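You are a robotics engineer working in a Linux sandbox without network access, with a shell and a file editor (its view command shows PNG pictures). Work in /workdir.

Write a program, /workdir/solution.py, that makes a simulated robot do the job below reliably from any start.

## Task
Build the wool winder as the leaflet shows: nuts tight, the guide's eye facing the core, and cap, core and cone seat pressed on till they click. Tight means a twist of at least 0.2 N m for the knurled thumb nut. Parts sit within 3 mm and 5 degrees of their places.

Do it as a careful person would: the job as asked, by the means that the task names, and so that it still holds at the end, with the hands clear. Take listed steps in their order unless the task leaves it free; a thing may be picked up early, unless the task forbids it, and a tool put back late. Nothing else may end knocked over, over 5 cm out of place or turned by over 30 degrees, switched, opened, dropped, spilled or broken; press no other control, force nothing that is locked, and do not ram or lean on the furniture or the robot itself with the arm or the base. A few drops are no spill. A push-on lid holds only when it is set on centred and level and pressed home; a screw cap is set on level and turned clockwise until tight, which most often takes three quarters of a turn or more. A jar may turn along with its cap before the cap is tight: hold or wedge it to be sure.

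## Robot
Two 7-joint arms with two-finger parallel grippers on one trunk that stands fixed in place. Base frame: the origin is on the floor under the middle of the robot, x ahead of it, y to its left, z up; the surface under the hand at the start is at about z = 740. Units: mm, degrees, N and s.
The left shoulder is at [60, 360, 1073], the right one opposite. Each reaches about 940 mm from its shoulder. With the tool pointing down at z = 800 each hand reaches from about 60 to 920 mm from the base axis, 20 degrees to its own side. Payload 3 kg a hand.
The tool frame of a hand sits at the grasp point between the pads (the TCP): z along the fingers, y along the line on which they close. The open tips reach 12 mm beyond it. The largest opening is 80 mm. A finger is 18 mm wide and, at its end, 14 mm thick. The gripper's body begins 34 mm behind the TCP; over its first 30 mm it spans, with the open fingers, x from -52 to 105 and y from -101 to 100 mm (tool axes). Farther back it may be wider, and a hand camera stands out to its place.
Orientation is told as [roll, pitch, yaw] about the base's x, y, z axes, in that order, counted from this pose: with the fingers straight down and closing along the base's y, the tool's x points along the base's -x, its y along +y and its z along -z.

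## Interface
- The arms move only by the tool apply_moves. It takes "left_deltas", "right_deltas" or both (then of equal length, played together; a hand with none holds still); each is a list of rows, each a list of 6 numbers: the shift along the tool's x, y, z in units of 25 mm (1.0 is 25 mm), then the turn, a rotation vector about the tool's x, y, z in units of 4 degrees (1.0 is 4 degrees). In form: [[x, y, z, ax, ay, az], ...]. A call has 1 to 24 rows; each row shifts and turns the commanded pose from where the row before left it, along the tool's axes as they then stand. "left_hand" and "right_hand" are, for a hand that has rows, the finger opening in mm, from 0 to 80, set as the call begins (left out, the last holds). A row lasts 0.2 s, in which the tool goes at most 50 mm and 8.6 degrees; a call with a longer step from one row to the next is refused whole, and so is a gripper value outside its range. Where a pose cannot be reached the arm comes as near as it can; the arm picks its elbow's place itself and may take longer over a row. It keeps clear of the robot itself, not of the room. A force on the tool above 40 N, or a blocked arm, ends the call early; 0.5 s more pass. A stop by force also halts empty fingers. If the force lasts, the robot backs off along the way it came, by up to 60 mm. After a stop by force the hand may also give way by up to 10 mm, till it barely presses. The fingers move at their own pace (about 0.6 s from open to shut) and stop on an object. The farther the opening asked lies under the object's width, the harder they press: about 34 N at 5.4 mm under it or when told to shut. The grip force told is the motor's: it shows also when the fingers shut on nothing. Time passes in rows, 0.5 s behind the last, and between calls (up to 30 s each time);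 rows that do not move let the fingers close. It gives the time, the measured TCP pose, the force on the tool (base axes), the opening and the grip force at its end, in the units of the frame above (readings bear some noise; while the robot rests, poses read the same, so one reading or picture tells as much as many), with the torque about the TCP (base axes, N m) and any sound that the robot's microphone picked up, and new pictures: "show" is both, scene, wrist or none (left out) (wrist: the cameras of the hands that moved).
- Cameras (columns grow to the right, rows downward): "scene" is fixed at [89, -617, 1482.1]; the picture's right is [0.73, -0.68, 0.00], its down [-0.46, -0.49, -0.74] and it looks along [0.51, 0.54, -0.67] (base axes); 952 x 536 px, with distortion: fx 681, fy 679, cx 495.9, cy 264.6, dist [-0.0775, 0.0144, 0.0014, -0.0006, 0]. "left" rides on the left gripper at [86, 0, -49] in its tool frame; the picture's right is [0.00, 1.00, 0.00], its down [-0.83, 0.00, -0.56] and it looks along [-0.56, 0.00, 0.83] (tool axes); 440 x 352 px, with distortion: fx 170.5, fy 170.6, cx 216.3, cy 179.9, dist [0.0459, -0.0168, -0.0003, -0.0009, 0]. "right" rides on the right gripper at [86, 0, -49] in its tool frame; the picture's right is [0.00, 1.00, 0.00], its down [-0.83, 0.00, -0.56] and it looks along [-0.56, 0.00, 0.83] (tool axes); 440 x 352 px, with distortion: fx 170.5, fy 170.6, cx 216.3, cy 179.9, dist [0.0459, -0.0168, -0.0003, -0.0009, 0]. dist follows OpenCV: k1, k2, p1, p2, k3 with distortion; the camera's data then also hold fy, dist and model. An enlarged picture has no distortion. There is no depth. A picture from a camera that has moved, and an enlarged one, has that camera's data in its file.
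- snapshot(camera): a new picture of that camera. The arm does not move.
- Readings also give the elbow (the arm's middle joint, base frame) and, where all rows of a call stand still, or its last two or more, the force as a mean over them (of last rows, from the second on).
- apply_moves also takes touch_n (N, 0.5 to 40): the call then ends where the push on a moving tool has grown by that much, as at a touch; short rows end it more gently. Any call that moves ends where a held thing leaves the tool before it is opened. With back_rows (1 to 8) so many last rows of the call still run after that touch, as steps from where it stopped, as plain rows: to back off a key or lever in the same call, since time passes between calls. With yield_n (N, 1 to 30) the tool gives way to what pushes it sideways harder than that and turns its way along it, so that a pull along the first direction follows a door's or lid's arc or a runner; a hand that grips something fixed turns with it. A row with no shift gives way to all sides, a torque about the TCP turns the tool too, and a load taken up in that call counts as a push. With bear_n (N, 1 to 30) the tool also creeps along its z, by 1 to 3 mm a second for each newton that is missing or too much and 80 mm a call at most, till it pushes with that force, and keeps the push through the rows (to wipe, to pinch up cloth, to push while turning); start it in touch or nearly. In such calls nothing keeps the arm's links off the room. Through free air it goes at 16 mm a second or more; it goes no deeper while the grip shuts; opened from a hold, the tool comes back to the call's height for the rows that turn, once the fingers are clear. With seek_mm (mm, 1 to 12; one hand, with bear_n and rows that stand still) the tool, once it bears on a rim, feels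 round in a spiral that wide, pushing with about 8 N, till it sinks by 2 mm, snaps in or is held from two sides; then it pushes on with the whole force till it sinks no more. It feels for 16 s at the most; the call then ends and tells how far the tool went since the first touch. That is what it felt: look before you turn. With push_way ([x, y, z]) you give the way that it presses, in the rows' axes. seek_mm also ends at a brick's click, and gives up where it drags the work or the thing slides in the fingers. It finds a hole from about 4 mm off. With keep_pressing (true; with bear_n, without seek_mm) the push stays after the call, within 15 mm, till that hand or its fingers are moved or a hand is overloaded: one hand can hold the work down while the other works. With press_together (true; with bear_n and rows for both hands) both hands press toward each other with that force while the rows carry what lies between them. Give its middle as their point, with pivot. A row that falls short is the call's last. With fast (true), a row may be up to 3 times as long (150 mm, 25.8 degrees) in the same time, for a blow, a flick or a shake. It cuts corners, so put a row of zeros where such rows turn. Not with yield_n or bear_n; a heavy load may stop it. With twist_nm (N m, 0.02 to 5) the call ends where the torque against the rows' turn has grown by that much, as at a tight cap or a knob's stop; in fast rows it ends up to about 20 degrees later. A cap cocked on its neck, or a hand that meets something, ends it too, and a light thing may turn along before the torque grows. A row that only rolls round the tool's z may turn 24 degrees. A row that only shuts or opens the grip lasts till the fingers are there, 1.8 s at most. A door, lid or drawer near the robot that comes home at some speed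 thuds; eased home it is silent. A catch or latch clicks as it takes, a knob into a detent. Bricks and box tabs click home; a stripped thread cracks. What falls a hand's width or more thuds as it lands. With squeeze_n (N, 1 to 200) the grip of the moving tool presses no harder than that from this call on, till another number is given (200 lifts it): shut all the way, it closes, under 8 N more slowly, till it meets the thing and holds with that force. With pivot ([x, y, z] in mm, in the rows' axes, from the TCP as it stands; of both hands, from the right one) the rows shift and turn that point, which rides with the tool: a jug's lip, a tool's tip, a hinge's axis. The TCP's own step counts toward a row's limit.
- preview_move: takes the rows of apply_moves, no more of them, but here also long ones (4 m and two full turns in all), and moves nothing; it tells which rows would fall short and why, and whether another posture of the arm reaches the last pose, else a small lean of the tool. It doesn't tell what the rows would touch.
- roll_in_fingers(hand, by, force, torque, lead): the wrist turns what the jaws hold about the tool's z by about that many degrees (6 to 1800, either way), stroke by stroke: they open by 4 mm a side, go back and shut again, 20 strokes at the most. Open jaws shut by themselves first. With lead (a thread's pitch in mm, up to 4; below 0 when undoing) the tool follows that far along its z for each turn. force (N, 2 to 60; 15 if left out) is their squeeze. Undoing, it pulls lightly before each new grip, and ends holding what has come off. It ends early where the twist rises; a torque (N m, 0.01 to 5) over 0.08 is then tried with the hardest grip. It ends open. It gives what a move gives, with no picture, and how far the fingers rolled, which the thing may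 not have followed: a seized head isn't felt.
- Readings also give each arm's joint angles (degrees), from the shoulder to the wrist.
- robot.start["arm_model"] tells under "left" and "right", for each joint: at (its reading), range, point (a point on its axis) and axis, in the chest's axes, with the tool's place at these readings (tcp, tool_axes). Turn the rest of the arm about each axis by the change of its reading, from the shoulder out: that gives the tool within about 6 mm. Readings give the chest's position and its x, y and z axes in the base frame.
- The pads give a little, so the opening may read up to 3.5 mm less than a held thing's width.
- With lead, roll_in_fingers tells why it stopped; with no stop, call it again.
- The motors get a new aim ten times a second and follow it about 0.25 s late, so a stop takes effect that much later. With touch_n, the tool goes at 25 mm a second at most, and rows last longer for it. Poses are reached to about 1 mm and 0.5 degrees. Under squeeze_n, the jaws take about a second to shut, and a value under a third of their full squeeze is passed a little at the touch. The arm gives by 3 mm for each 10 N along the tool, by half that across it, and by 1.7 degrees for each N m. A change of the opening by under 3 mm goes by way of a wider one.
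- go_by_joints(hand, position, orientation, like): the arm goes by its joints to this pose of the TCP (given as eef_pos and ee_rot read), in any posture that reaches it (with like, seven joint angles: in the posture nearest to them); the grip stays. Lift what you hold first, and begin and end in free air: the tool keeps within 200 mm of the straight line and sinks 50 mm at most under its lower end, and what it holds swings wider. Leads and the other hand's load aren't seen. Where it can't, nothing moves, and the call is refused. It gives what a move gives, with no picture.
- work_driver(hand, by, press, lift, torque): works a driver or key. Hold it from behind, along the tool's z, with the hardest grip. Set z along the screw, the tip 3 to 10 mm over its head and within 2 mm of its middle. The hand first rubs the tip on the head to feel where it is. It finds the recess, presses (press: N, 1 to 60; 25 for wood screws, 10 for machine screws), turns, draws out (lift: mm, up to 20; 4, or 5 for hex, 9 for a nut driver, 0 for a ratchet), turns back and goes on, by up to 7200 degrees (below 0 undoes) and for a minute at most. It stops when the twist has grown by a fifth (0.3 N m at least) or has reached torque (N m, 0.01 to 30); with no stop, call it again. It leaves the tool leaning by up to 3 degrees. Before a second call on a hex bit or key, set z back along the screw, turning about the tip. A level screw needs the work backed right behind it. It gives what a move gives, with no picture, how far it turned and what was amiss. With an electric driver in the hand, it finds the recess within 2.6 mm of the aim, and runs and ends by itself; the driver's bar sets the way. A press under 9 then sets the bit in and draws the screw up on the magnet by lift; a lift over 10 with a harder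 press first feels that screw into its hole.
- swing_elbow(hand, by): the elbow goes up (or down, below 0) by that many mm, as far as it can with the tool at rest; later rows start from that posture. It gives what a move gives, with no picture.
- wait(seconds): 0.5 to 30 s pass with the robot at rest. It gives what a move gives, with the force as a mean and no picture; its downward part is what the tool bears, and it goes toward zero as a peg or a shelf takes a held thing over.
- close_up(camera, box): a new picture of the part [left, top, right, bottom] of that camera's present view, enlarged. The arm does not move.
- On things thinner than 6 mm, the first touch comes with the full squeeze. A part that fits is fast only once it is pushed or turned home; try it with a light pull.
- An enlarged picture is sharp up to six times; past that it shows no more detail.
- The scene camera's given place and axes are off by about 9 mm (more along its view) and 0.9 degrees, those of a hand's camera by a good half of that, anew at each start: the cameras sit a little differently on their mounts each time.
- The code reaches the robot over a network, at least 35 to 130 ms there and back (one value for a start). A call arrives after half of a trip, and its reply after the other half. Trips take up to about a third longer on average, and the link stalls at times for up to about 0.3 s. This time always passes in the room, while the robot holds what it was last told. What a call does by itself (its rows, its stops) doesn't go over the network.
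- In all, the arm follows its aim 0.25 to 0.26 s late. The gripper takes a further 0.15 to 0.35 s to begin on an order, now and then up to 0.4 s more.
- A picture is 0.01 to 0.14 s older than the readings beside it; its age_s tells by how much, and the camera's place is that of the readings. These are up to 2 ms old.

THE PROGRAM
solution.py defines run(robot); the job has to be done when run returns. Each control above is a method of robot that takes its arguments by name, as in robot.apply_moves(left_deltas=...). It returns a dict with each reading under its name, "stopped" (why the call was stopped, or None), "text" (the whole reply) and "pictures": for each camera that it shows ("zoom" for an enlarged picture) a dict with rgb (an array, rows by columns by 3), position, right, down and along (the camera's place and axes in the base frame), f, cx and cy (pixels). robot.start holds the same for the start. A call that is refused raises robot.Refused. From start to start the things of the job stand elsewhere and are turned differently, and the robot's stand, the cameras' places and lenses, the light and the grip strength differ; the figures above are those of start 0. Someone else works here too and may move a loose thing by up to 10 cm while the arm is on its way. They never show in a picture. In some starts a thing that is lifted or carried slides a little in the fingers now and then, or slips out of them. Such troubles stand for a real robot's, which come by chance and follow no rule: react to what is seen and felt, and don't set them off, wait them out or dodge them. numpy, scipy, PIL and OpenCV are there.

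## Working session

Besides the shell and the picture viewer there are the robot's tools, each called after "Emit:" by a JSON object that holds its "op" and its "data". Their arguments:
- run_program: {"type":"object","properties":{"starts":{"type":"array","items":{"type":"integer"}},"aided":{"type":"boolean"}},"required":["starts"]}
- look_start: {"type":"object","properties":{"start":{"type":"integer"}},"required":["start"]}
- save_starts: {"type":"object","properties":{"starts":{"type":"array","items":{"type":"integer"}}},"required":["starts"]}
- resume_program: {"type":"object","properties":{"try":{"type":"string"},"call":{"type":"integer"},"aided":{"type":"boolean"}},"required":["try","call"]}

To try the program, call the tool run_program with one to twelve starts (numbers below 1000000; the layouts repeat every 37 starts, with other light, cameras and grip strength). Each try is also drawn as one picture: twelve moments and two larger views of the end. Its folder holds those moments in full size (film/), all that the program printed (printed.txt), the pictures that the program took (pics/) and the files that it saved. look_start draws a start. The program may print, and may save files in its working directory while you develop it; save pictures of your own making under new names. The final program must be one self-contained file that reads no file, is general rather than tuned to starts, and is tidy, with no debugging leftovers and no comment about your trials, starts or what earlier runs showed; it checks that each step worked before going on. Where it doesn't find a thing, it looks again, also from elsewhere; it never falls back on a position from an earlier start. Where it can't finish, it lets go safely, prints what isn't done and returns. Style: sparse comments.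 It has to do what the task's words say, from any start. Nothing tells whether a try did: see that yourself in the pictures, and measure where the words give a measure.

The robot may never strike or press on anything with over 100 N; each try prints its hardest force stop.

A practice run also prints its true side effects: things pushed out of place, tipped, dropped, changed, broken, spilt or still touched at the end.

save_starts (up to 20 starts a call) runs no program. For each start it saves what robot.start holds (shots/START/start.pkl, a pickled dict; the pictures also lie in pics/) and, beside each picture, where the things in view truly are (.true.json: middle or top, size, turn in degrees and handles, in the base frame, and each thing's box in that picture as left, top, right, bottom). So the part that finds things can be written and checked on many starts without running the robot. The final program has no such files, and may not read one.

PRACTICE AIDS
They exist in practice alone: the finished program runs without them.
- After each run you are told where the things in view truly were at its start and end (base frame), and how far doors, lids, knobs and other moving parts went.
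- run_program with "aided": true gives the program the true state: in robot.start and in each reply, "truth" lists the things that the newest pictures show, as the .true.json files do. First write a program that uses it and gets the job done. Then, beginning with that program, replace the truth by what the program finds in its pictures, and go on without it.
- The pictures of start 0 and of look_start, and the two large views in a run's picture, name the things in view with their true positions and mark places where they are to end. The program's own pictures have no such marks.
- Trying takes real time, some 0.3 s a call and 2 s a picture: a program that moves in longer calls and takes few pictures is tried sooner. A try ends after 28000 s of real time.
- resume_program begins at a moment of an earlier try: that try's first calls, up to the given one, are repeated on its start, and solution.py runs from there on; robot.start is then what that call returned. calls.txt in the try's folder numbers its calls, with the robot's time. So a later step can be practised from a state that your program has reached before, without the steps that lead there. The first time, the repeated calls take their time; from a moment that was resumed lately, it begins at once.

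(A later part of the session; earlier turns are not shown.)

View /tmp/a.png

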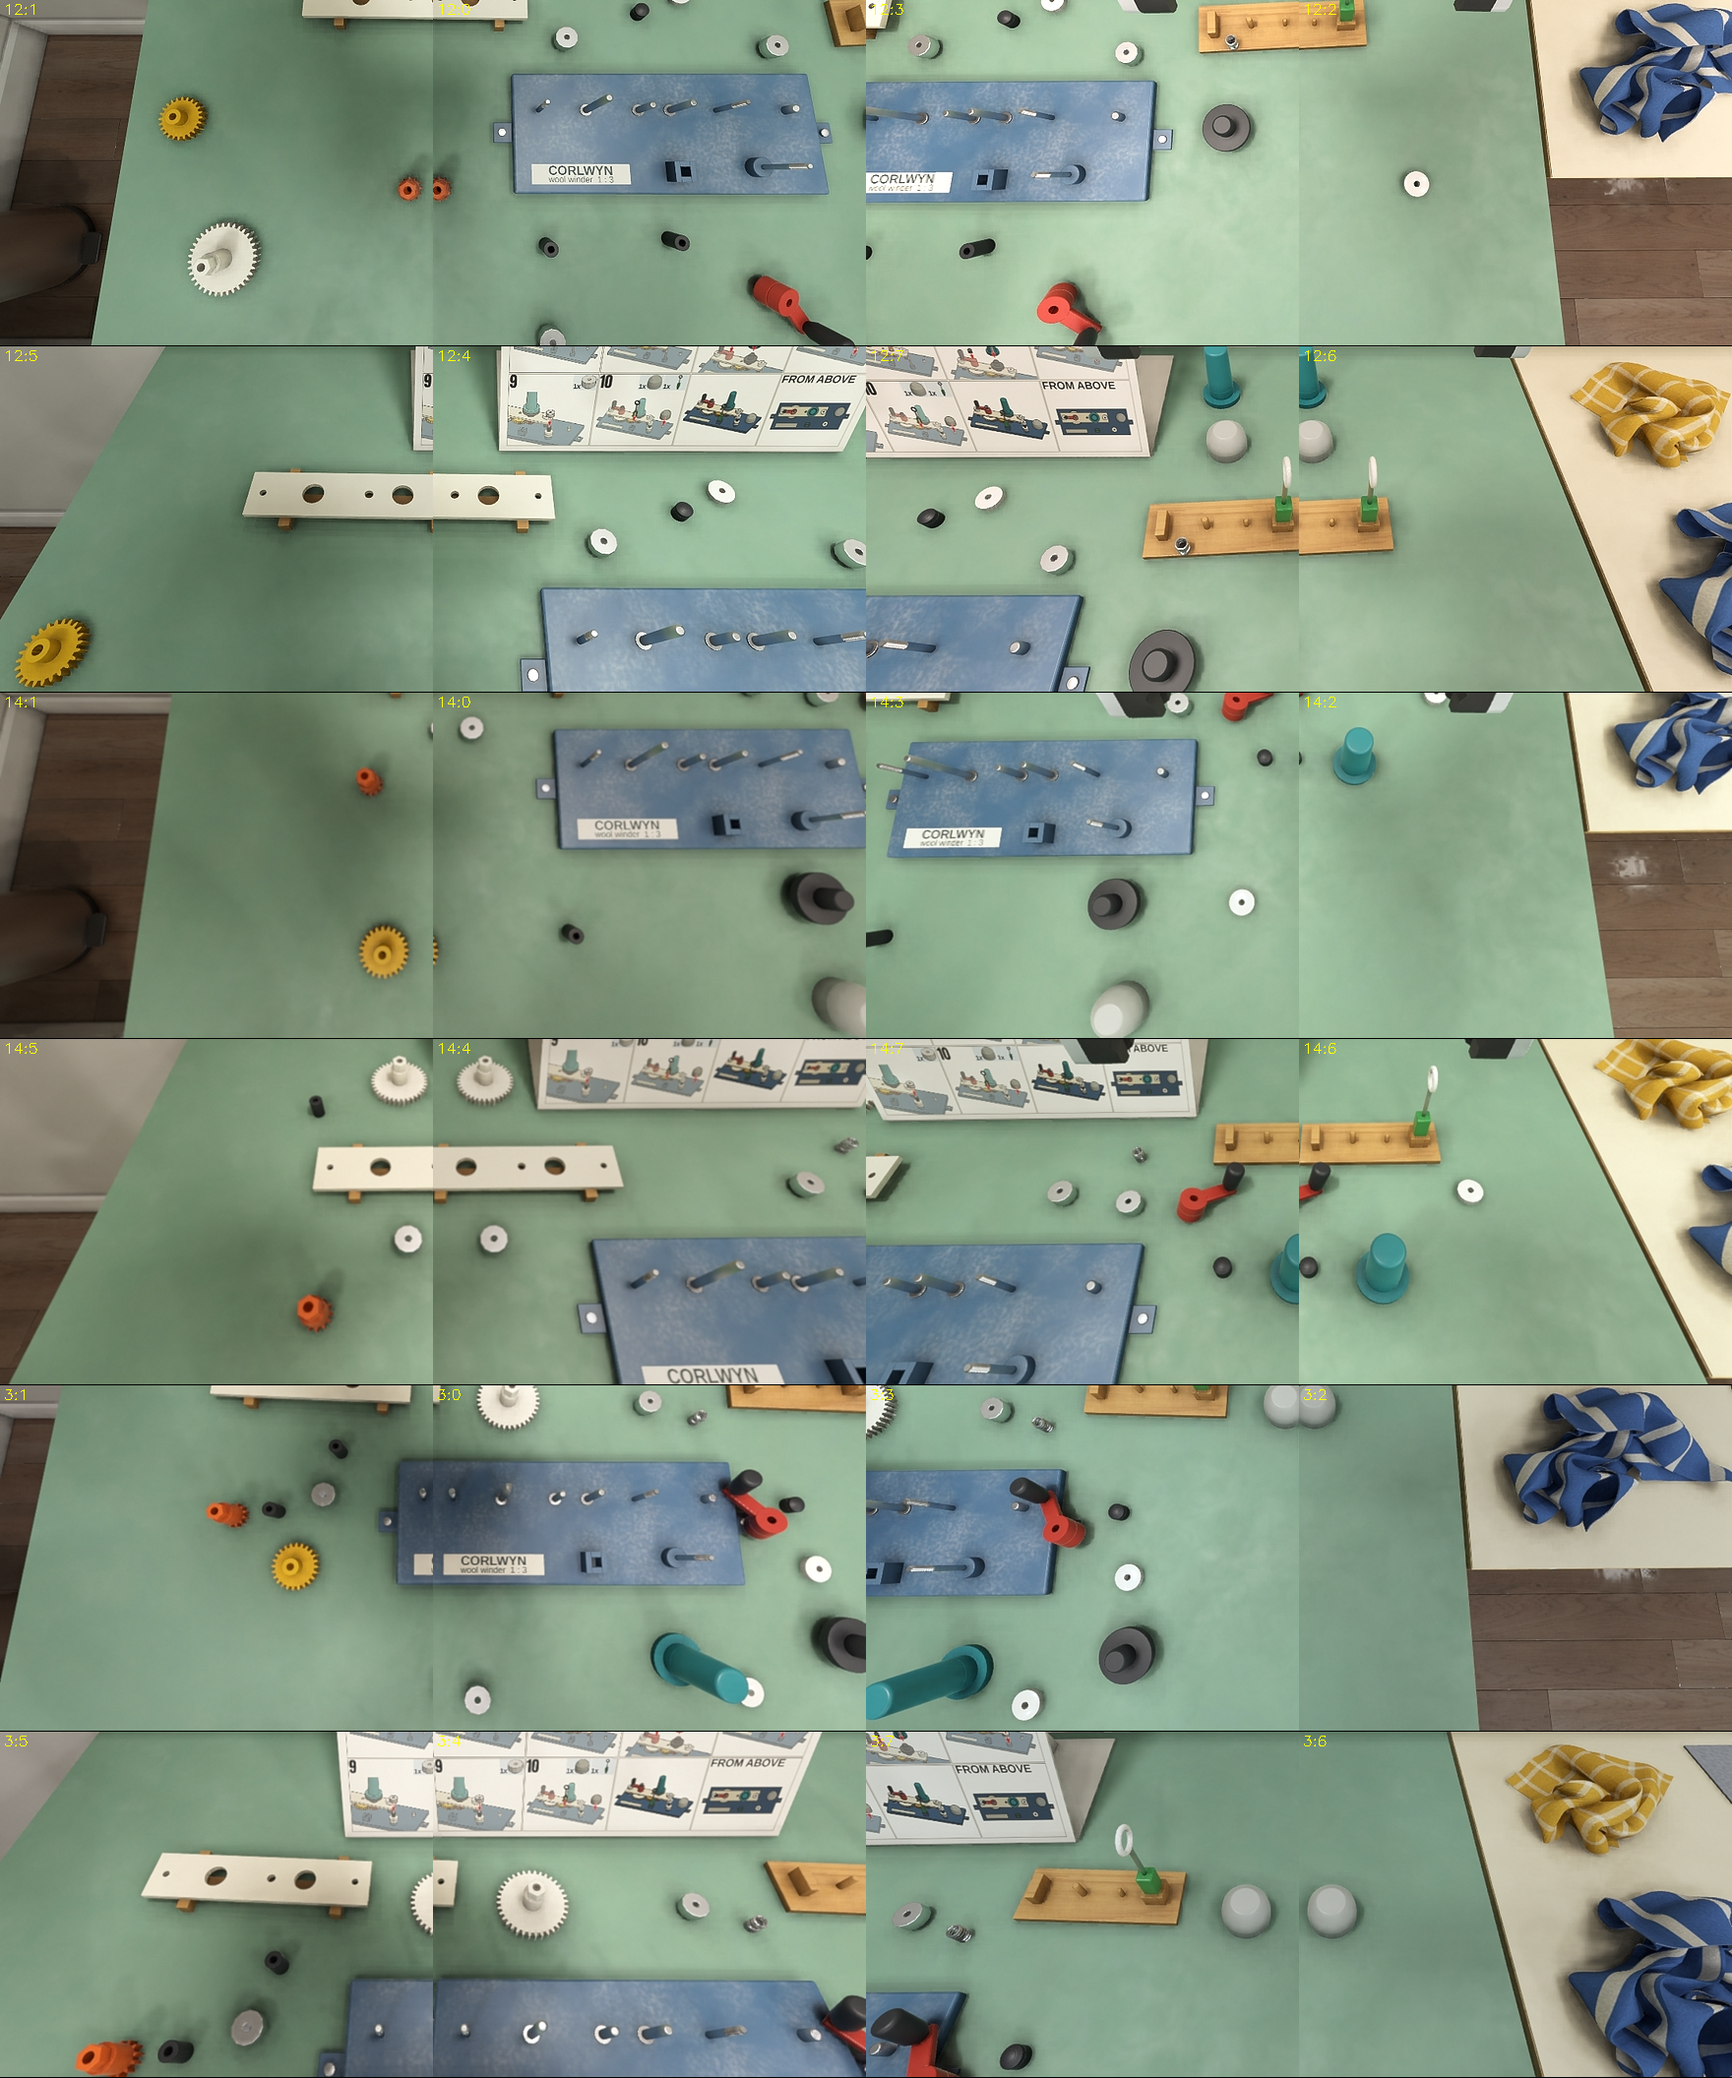

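```bash
cd /workdir; ls; ls dev runs shots; cat dev/geo.py
```

```text
dev
pics
runs
shots
solution.py
start0
dev:
ba.py
fit_base.py
fit_parts.py
geo.py
joint.pkl
joint.py
joint2.pkl
lib0.py
mont.py
t.py
t2.py
t3.py

runs:
002_start1
003_start2
004_start2
005_start2
006_start2
007_start0
007_start1
007_start11
007_start12
007_start14
007_start15
007_start16
007_start17
007_start18
007_start3
007_start7
007_start8

shots:
0
1
10
11
12
13
14
15
16
17
18
19
2
3
4
5
6
7
8
9
import itertools

import cv2
import numpy as np
from scipy import ndimage
from scipy.spatial import ConvexHull
from scipy.spatial.transform import Rotation

UP = np.array([0.0, 0.0, 1.0])
TOOL_DOWN = np.diag([-1.0, 1.0, -1.0])


# ---------------------------------------------------------------- geometry

def norm(v):
    return float(np.linalg.norm(v))


def unit(v):
    v = np.asarray(v, float)
    return v / np.maximum(np.linalg.norm(v, axis=-1, keepdims=True), 1e-9)


def turn(vector):
    """Rotation matrix of a rotation vector in degrees."""
    return cv2.Rodrigues(np.radians(np.asarray(vector, float)))[0]


def turn_of(R):
    return np.degrees(Rotation.from_matrix(R).as_rotvec())


def rot_z(angle):
    return turn([0, 0, angle])


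def wrap(angle, period=360.0):
    return (angle + period / 2) % period - period / 2


def heading(v):
    return float(np.degrees(np.arctan2(v[1], v[0])))


def angle_between(a, b):
    return float(np.degrees(np.arccos(np.clip(unit(a) @ unit(b), -1, 1))))


def swing(a, b):
    """The least rotation that takes direction a to direction b."""
    axis = np.cross(a, b)
    if norm(axis) < 1e-9:
        axis = np.cross(a, [0.6, 0.8, 0.1])
    return turn(unit(axis) * angle_between(a, b))


class Pose:
    def __init__(self, p=(0, 0, 0), R=None):
        self.p = np.array(p, float)
        self.R = np.eye(3) if R is None else np.array(R, float)

    def __matmul__(self, other):
        return Pose(self(other.p), self.R @ other.R)

    def __call__(self, points):
        return np.asarray(points, float) @ self.R.T + self.p

    @property
    def inv(self):
        return Pose(-self.R.T @ self.p, self.R.T)

    @property
    def axis(self):
        return self.R[:, 2]

    @property
    def yaw(self):
        return heading(self.R[:, 0])

    def shifted(self, d):
        return Pose(self.p + d, self.R)

    def raised(self, dz):
        return self.shifted(UP * dz)

    def turned(self, vector, about=None):
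        about = self.p if about is None else about
        Q = turn(vector)
        return Pose(about + Q @ (self.p - about), Q @ self.R)


def polygon(radius, sides, at=(0, 0), phase=0.0):
    a = np.radians(phase) + np.arange(sides) * 2 * np.pi / sides
    return np.c_[at[0] + radius * np.cos(a), at[1] + radius * np.sin(a)]


def rectangle(x0, x1, y0, y1):
    return np.array([[x0, y0], [x1, y0], [x1, y1], [x0, y1]], float)


def at_height(xy, z):
    return np.c_[xy, np.full(len(xy), float(z))]


class Shape:
    """A body of convex pieces, with the edges that a camera sees on it."""

    def __init__(self):
        self.points, self.tangents, self.cones, self.pieces = [], [], [], []
        self._faces = None

    def line(self, a, b, n=6):
        a, b = np.array(a, float), np.array(b, float)
        self.points.append(a + np.outer((np.arange(n) + 0.5) / n, b - a))
        self.tangents.append(np.tile(unit(b - a), (n, 1)))
        return self

    def outline(self, xy, z, n=6):
        corners = at_height(xy, z)
        for a, b in zip(corners, np.roll(corners, -1, 0)):
            self.line(a, b, n)
        return self

    def ring(self, r, z, at=(0, 0), n=36):
        self.points.append(at_height(polygon(r, n, at), z))
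        self.tangents.append(at_height(polygon(1, n, phase=90), 0))
        return self

    def solid(self, xy, z0, z1):
        self.pieces.append(np.r_[at_height(xy, z0), at_height(xy, z1)])
        return self

    def prism(self, xy, z0, z1, n=6, foot=True):
        self.outline(xy, z1, n)
        if foot:
            self.outline(xy, z0, n)
        for x, y in xy:
            self.line((x, y, z0), (x, y, z1), max(2, n // 2))
        return self.solid(xy, z0, z1)

    def cone(self, r0, z0, r1, z1, at=(0, 0), n=8):
        self.cones.append((r0, z0, r1, z1, at, n))
        self.pieces.append(np.r_[at_height(polygon(r0, 20, at), z0), at_height(polygon(r1, 20, at), z1)])
        return self

    def drum(self, r, z0, z1, at=(0, 0), n=36, foot=True):
        if foot:
            self.ring(r, z0, at, n)
        return self.ring(r, z1, at, n).cone(r, z0, r, z1, at, max(3, n // 5))

    def edges(self, eye):
        points, tangents = list(self.points), list(self.tangents)
        for r0, z0, r1, z1, at, n in self.cones:
            d = eye[:2] - at
            reach = r0 + (r1 - r0) * (eye[2] - z0) / (z1 - z0)
            spread = np.arccos(np.clip(reach / max(norm(d), 1e-6), -1, 1))
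            for a in np.arctan2(d[1], d[0]) + np.array([spread, -spread]):
                e = np.array([np.cos(a), np.sin(a)])
                low, high = np.r_[at + r0 * e, z0], np.r_[at + r1 * e, z1]
                points.append(low + np.outer((np.arange(n) + 0.5) / n, high - low))
                tangents.append(np.tile(unit(high - low) * (0 < spread < np.pi), (n, 1)))
        return np.vstack(points), np.vstack(tangents)

    @property
    def faces(self):
        if self._faces is None:
            self._faces = [np.unique(ConvexHull(p).equations.round(5), axis=0) for p in self.pieces]
        return self._faces

    @property
    def corners(self):
        return np.vstack(self.pieces)

    def hides(self, points, eye, slack=0.25):
        hidden = np.zeros(len(points), bool)
        for face in self.faces:
            near = points @ face[:, :3].T + face[:, 3] + slack
            far = face[:, :3] @ eye + face[:, 3] + slack
            with np.errstate(divide='ignore', invalid='ignore'):
                t = near / (near - far)
            enter = np.where((near > 0) & (far <= 0), t, 0).max(1)
            leave = np.where((near <= 0) & (far > 0), t, 1).min(1)
            hidden |= (enter < leave) & ~((near > 0) & (far > 0)).any(1)
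        return hidden

    def distance(self, points):
        """A lower bound of each point's distance from the body."""
        return np.min([(points @ f[:, :3].T + f[:, 3]).max(1) for f in self.faces], 0)


# ---------------------------------------------------------------- pictures

class View:
    """A picture without distortion and the camera that took it."""

    def __init__(self, picture, mount=None):
        self.rgb = np.ascontiguousarray(picture['rgb'])
        self.f, self.c = picture['f'], np.array([picture['cx'], picture['cy']])
        if np.any(picture.get('dist', 0)):
            K = np.array([[self.f, 0, self.c[0]], [0, picture.get('fy', self.f), self.c[1]], [0, 0, 1]])
            flat = np.array([[self.f, 0, self.c[0]], [0, self.f, self.c[1]], [0, 0, 1]])
            self.rgb = cv2.undistort(self.rgb, K, np.array(picture['dist'], float), None, flat)
        axes = Rotation.from_matrix(np.c_[picture['right'], picture['down'], picture['along']])
        self.given = Pose(picture['position'], axes.as_matrix())
        self.size = np.array(self.rgb.shape[1::-1])
        self.blockers = []
        self.soft = cv2.GaussianBlur(np.sqrt(self.rgb.astype(np.float32) + 12), (0, 0), 0.9)
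        self.set_mount(np.zeros(7) if mount is None else mount)

    def set_mount(self, mount):
        self.pose = self.given @ Pose(mount[:3], turn(mount[3:6]))
        self.focal = self.f * (1 + mount[6] / 100)

    def project(self, points):
        q = (np.asarray(points, float) - self.pose.p) @ self.pose.R
        return self.c + self.focal * q[..., :2] / np.maximum(q[..., 2:], 1.0)

    def rays(self, pixels):
        d = (np.asarray(pixels, float) - self.c) / self.focal
        return np.concatenate([d, np.ones_like(d[..., :1])], -1) @ self.pose.R.T

    def on_level(self, pixels, z):
        d = self.rays(pixels)
        return self.pose.p + d * (z - self.pose.p[2]) / np.minimum(d[..., 2:], -1e-3)

    def scale(self, point):
        """Pixels per mm at a point."""
        return self.focal / max((point - self.pose.p) @ self.pose.axis, 1.0)

    def inside(self, pixels, border=2):
        return ((pixels >= border) & (pixels <= self.size - 1 - border)).all(-1)

    def silhouette(self, shape, pose):
        mask = np.zeros(self.size[::-1], np.uint8)
        for piece in shape.pieces:
            pixels = np.clip(self.project(pose(piece)), -2e4, 2e4)
            cv2.fillConvexPoly(mask, cv2.convexHull((pixels * 16).astype(np.int32)), 1, shift=4)
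        return mask > 0


class Edges:
    """The edge strength of a picture across the edges that a shape should show in it."""

    STEP = 0.5

    def __init__(self, view, shape, pose, reach):
        eye = pose.inv(view.pose.p)
        points, tangents = shape.edges(eye)
        world = pose(points)
        pixels = view.project(world)
        along = view.project(world + tangents @ pose.R.T * 0.1) - pixels
        self.scale = view.scale(world.mean(0))
        keep = view.inside(pixels, 3) & (np.linalg.norm(along, axis=1) > 0.025 * self.scale)
        keep[keep] = ~shape.hides(points[keep], eye)
        self.whole = int(keep.sum())
        for other, place in view.blockers:
            keep[keep] = ~other.hides(place.inv(world[keep]), place.inv(view.pose.p), -0.6)
        self.view, self.index, self.pixels = view, np.flatnonzero(keep), pixels[keep]
        self.normals = unit(along[keep][:, ::-1] * [1, -1])
        self.half = int(max(reach * self.scale, 3) / self.STEP) + 2
        self.strength = np.zeros((len(self.index), 2 * self.half + 1), np.float32)
        self.offsets = np.arange(-self.half, self.half + 1) * self.STEP
        if len(self.index):
            self.strength = self.sample()

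    def sample(self):
        steps = np.arange(-self.half - 1, self.half + 2) * self.STEP
        grid = self.pixels[:, None] + steps[None, :, None] * self.normals[:, None]
        side = self.normals[:, None, ::-1] * [1, -1]
        profile = sum(cv2.remap(self.view.soft, (grid + k * side).astype(np.float32), None, cv2.INTER_CUBIC,
                                borderMode=cv2.BORDER_REPLICATE) for k in (-2, -0.7, 0.7, 2)) / 4
        return np.linalg.norm(profile[:, 2:] - profile[:, :-2], axis=2)

    def shift(self, shape, pose):
        points = shape.edges(pose.inv(self.view.pose.p))[0][self.index]
        return ((self.view.project(pose(points)) - self.pixels) * self.normals).sum(1)

    def peaks(self, around, spread):
        """For each point the offset of the best edge near an offset, and its weight."""
        s = self.strength
        ridge = np.zeros_like(s)
        ridge[:, 1:-1] = s[:, 1:-1] * ((s[:, 1:-1] >= s[:, :-2]) & (s[:, 1:-1] > s[:, 2:]))
        merit = np.sqrt(ridge) * np.exp(-0.5 * ((self.offsets - around[:, None]) / spread) ** 2)
        k = np.clip(merit.argmax(1), 1, s.shape[1] - 2)
        i = np.arange(len(k))
        a, b, c = s[i, k - 1], s[i, k], s[i, k + 1]
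        offset = self.offsets[k] + self.STEP * np.clip((c - a) / np.maximum(2 * (2 * b - a - c), 1e-6), -1, 1)
        return offset, b ** 2 / (b ** 2 + 0.3 ** 2) * (ridge[i, k] > 0)
```

```bash
cd /workdir/dev; cat lib0.py ba.py mont.py; cat ../solution.py
```

```text
import numpy as np, cv2, pickle, time, os
from scipy.spatial.transform import Rotation as Rot
R0=np.diag([-1.,1,-1])
def rpy(a): return Rot.from_euler('xyz',a,degrees=True).as_matrix()@R0
def torpy(R): return Rot.from_matrix(R@R0).as_euler('xyz',degrees=True)
LOG=[]
class Arm:
    def __init__(s,robot,side):
        s.r=robot;s.side=side;s.take(robot.start);s.cp=s.p.copy();s.cR=s.R.copy()
    def take(s,r):
        s.last=r;s.p=np.array(r[s.side+'_eef_pos'],float);s.R=rpy(r[s.side+'_ee_rot'])
        s.F=np.array(r[s.side+'_contact_force']);s.T=np.array(r[s.side+'_wrist_torque']);s.w=r[s.side+'_gripper_width'];s.q=r[s.side+'_joint angles']
    def rows(s,p,R,mm=45,deg=8,n=None,frm=None):
        p0,Ra=frm or (s.cp,s.cR)
        rv=Rot.from_matrix(Ra.T@R).as_rotvec()
        n=n or max(1,int(np.ceil(max(np.linalg.norm(p-p0)/mm,np.degrees(np.linalg.norm(rv))/deg))))
        out=[];Rc=Ra
        for i in range(n):
            out.append(list(Rc.T@(p-p0)/n/25)+list(np.degrees(rv)/n/4));Rc=Rc@Rot.from_rotvec(rv/n).as_matrix()
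        return [[float(x) for x in r] for r in out]
    def call(s,rows,hand=None,**k):
        k[s.side+'_deltas']=rows
        if hand is not None:k[s.side+'_hand']=hand
        r=s.r.apply_moves(**k);s.take(r);return r
    def go(s,p,R=None,mm=45,deg=8,hand=None,**k):
        p=np.array(p,float);R=s.cR if R is None else R
        rows=s.rows(p,R,mm,deg)
        for i in range(0,len(rows),24):
            r=s.call(rows[i:i+24],hand,**k)
            if r['stopped']:break
        s.cp=p;s.cR=R
        if r['stopped']:s.cp=s.p.copy();s.cR=s.R.copy()
        return r
    def err(s): return np.round(s.p-s.cp,2),np.round(np.degrees(Rot.from_matrix(s.R@s.cR.T).as_rotvec()),2)
    def snap(s,tag=''):
        r=s.r.snapshot(camera=s.side);p=r['pictures'][s.side];s.pic=p
        LOG.append(dict(tag=tag,side=s.side,p=s.p.copy(),R=s.R.copy(),pic=p,truth=r.get('truth')));return p
    def zoomat(s,X,half,tag=''):
        c=s.p+s.R@np.array([86,0,-49.]);d=s.R.T@(np.array(X)-c)
        x=d[1];y=d@[-.829,0,-.559];z=d@[-.559,0,.829]
        u=216.3+170.5*x/z;v=179.9+170.5*y/z;h=half*170.5/z
        box=[int(max(0,u-h*1.25)),int(max(0,v-h)),int(min(440,u+h*1.25)),int(min(352,v+h))]
        r=s.r.close_up(camera=s.side,box=box);p=r['pictures']['zoom']
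        LOG.append(dict(tag=tag,side=s.side,p=s.p.copy(),R=s.R.copy(),pic=p,box=box));return p
def save(): pickle.dump(LOG,open('log.pkl','wb'))
def camgo(A,X,yaw,elev,dist):
    R=Rot.from_euler('z',yaw,degrees=True).as_matrix()@rpy([0,34-elev,0])
    al=R@np.array([-.559,0,.829]);c=np.array(X)-al*dist
    r=A.go(c-R@np.array([86,0,-49.]),R,mm=45)
    if 'out of reach' in r['text']: print('short',A.err());A.cp=A.p.copy();A.cR=A.R.copy()
    return r
import sys,pickle;sys.path.insert(0,'/workdir/dev')
from geo import *
from mont import mont
np.set_printoptions(precision=2,suppress=True,linewidth=170)
def bundle(D,free,items,sched=(3,2,1.5,1,.7,.5,.5),prior=None,verbose=True):
    """D: dict of scalars. items: list of (view, fn(D)->(shape,pose), mountkey)"""
    def mount(D,k): return np.array([D.get(f'{k}{i}',0.) for i in range(7)])
    D0=dict(D)
    def ev(D,E):
        cache={};out=[]
        for (v,fn,k),e in zip(items,E):
            v.set_mount(mount(D,k))
            if fn not in cache: cache[fn]=fn(D)
            out.append(e.shift(*cache[fn]))
        return np.concatenate(out)
    for reach in sched:
        E=[];cache={}
        for v,fn,k in items:
            v.set_mount(mount(D,k))
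            if fn not in cache: cache[fn]=fn(D)
            E.append(Edges(v,*cache[fn],reach*2))
        J=np.array([(ev({**D,n:D[n]+.02},E))/.02 for n in free]).T
        sc=np.concatenate([np.full(len(e.index),e.scale) for e in E]);cuts=np.cumsum([len(e.index) for e in E])[:-1]
        d=np.zeros(len(free))
        pw=np.array([1/(prior or {}).get(n,30.)**2 for n in free]);x0=np.array([D[n]-D0[n] for n in free])
        for it in range(6):
            cur=np.split(J@d,cuts)
            pk=[e.peaks(c,max(reach*e.scale,1.2)) for e,c in zip(E,cur)]
            o=np.concatenate([p[0] for p in pk]);w0=np.concatenate([p[1] for p in pk])
            r=o-J@d;w=w0/(1+(r/np.maximum(reach*sc*.5,.6))**2)**2
            H=J.T@(J*w[:,None])+np.diag(pw)
            d=np.linalg.solve(H,J.T@(w*o)-pw*x0)
        for n,x in zip(free,d):D[n]+=x
        if verbose:print(reach,'n',len(r),'wrms px',np.sqrt((w*r*r).sum()/w.sum()).round(3),'inl',(w.sum()/w0.sum()).round(2))
    ev(D,E)
    return D,dict(zip(free,np.sqrt(np.diag(np.linalg.inv(H)))))
def draw(v,shape,pose,z=1,col=(0,0,255)):
    im=cv2.resize(v.rgb[...,::-1],None,fx=z,fy=z,interpolation=cv2.INTER_CUBIC)
    e=Edges(v,shape,pose,1)
    for p in e.pixels: cv2.circle(im,tuple((((p+.5)*z-.5)*8).astype(int)),8,col,-1,cv2.LINE_AA,3)
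    return im
def show(D,S=None): print(' '.join(f'{k}={v:.2f}'+(f'±{S[k]:.2f}' if S and k in S and S[k]>.1 else '') for k,v in D.items()))
import sys,pickle,cv2,numpy as np
def mont(ims,cols,out,cell=None,labels=None):
    if cell is None: cell=(max(i.shape[1] for i in ims),max(i.shape[0] for i in ims))
    W,H=cell;rows=(len(ims)+cols-1)//cols
    M=np.zeros((rows*H,cols*W,3),np.uint8)
    for k,im in enumerate(ims):
        if im.ndim==2: im=np.dstack([im]*3)
        s=min(W/im.shape[1],H/im.shape[0])
        if abs(s-1)>1e-3: im=cv2.resize(im,(min(W,int(im.shape[1]*s)),min(H,int(im.shape[0]*s))),interpolation=cv2.INTER_AREA if s<1 else cv2.INTER_CUBIC)
        y,x=k//cols*H,k%cols*W;M[y:y+im.shape[0],x:x+im.shape[1]]=im
        if labels: cv2.putText(M,str(labels[k]),(x+3,y+14),0,.5,(0,255,255),1)
    cv2.imwrite(out,M)
if __name__=='__main__':
    L=pickle.load(open(sys.argv[1],'rb'))
    a,b=(int(sys.argv[2]),int(sys.argv[3])) if len(sys.argv)>3 else (0,len(L))
    L=L[a:b]
    for e in L: print(e['tag'],e['pic']['rgb'].shape,e['pic']['f'],e.get('box'))
    mont([e['pic']['rgb'][...,::-1] for e in L],int(sys.argv[4]) if len(sys.argv)>4 else 4,'/tmp/a.png',(476,380),[f"{a+i} {e['tag']}" for i,e in enumerate(L)])
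import numpy as np, cv2, pickle, time, os
from scipy.spatial.transform import Rotation as Rot
R0=np.diag([-1.,1,-1])
def rpy(a): return Rot.from_euler('xyz',a,degrees=True).as_matrix()@R0
def torpy(R): return Rot.from_matrix(R@R0).as_euler('xyz',degrees=True)
LOG=[]
class Arm:
    def __init__(s,robot,side):
        s.r=robot;s.side=side;s.take(robot.start);s.cp=s.p.copy();s.cR=s.R.copy()
    def take(s,r):
        s.last=r;s.p=np.array(r[s.side+'_eef_pos'],float);s.R=rpy(r[s.side+'_ee_rot'])
        s.F=np.array(r[s.side+'_contact_force']);s.T=np.array(r[s.side+'_wrist_torque']);s.w=r[s.side+'_gripper_width'];s.q=r[s.side+'_joint angles']
    def rows(s,p,R,mm=45,deg=8,n=None,frm=None):
        p0,Ra=frm or (s.cp,s.cR)
        rv=Rot.from_matrix(Ra.T@R).as_rotvec()
        n=n or max(1,int(np.ceil(max(np.linalg.norm(p-p0)/mm,np.degrees(np.linalg.norm(rv))/deg))))
        out=[];Rc=Ra
        for i in range(n):
            out.append(list(Rc.T@(p-p0)/n/25)+list(np.degrees(rv)/n/4));Rc=Rc@Rot.from_rotvec(rv/n).as_matrix()
        return [[float(x) for x in r] for r in out]
    def call(s,rows,hand=None,**k):
        k[s.side+'_deltas']=rows
        if hand is not None:k[s.side+'_hand']=hand
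        r=s.r.apply_moves(**k);s.take(r);return r
    def go(s,p,R=None,mm=45,deg=8,hand=None,**k):
        p=np.array(p,float);R=s.cR if R is None else R
        rows=s.rows(p,R,mm,deg)
        for i in range(0,len(rows),24):
            r=s.call(rows[i:i+24],hand,**k)
            if r['stopped']:break
        s.cp=p;s.cR=R
        if r['stopped']:s.cp=s.p.copy();s.cR=s.R.copy()
        return r
    def err(s): return np.round(s.p-s.cp,2),np.round(np.degrees(Rot.from_matrix(s.R@s.cR.T).as_rotvec()),2)
    def snap(s,tag=''):
        r=s.r.snapshot(camera=s.side);p=r['pictures'][s.side];s.pic=p
        LOG.append(dict(tag=tag,side=s.side,p=s.p.copy(),R=s.R.copy(),pic=p,truth=r.get('truth')));return p
    def zoomat(s,X,half,tag=''):
        c=s.p+s.R@np.array([86,0,-49.]);d=s.R.T@(np.array(X)-c)
        x=d[1];y=d@[-.829,0,-.559];z=d@[-.559,0,.829]
        u=216.3+170.5*x/z;v=179.9+170.5*y/z;h=half*170.5/z
        box=[int(max(0,u-h*1.25)),int(max(0,v-h)),int(min(440,u+h*1.25)),int(min(352,v+h))]
        r=s.r.close_up(camera=s.side,box=box);p=r['pictures']['zoom']
        LOG.append(dict(tag=tag,side=s.side,p=s.p.copy(),R=s.R.copy(),pic=p,box=box));return p
def save(): pickle.dump(LOG,open('log.pkl','wb'))
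def camgo(A,X,yaw,elev,dist):
    R=Rot.from_euler('z',yaw,degrees=True).as_matrix()@rpy([0,34-elev,0])
    al=R@np.array([-.559,0,.829]);c=np.array(X)-al*dist
    r=A.go(c-R@np.array([86,0,-49.]),R,mm=45)
    if 'out of reach' in r['text']: print('short',A.err());A.cp=A.p.copy();A.cR=A.R.copy()
    return r
def run(robot):
    L=Arm(robot,'left');Rr=Arm(robot,'right')
    t0=time.time()
    for cam,pitch,rows in(((560,290,1130),24,(60,236)),((600,290,1080),0,(60,236))):
        R=rpy([0,pitch,0]);rs={}
        for A,s in((L,1),(Rr,-1)):
            p=np.array(cam)*[1,s,1]-R@np.array([86,0,-49.]);rs[A.side+'_deltas']=A.rows(p,R,n=8);A.cp=p;A.cR=R
        r=robot.apply_moves(**rs);print(r['stopped'],'reach' in r['text'])
        for A in(L,Rr):
            A.take(r)
            for x in((10,218) if pitch else (20,200)):
                q=robot.close_up(camera=A.side,box=[x,rows[0],x+220,rows[1]])
                LOG.append(dict(tag='survey',side=A.side,p=A.p,R=A.R,pic=q['pictures']['zoom'],truth=q.get('truth')))
    L.snap('far');Rr.snap('far')
    print(time.time()-t0,time.strftime('%X'))
    save()
    if abs(robot.start['left_eef_pos'][0]-550.1)<.2:
        for A,s in((L,1),(Rr,-1)):
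          for y in(360,0):
            for yaw,tilt in((0,0),(0,25),(-170,45)):
                a=np.arctan2(s*(y-360),760);R=Rot.from_euler('z',a).as_matrix()@Rot.from_euler('y',-tilt,degrees=True).as_matrix()@rpy([0,0,yaw*s])
                p=np.array([60+900*np.cos(a),360*s+900*np.sin(a),755])
                if yaw: 
                    Rm=rpy([0,0,-90*s]);rows=A.rows(A.cp,Rm,n=1)+A.rows(p,R,n=1,frm=(A.cp,Rm))
                else: rows=A.rows(p,R,n=1)
                mid=p-np.array([np.cos(a),np.sin(a),0])*180
                rows=(A.rows(A.cp,Rm,n=1)+A.rows(mid,R,n=1,frm=(A.cp,Rm)) if yaw else A.rows(mid,R,n=1))+A.rows(p,R,n=18,frm=(mid,R))
                print(A.side,y,yaw,tilt,len(rows),robot.preview_move(**{A.side+'_deltas':rows})['text'][:260])
```

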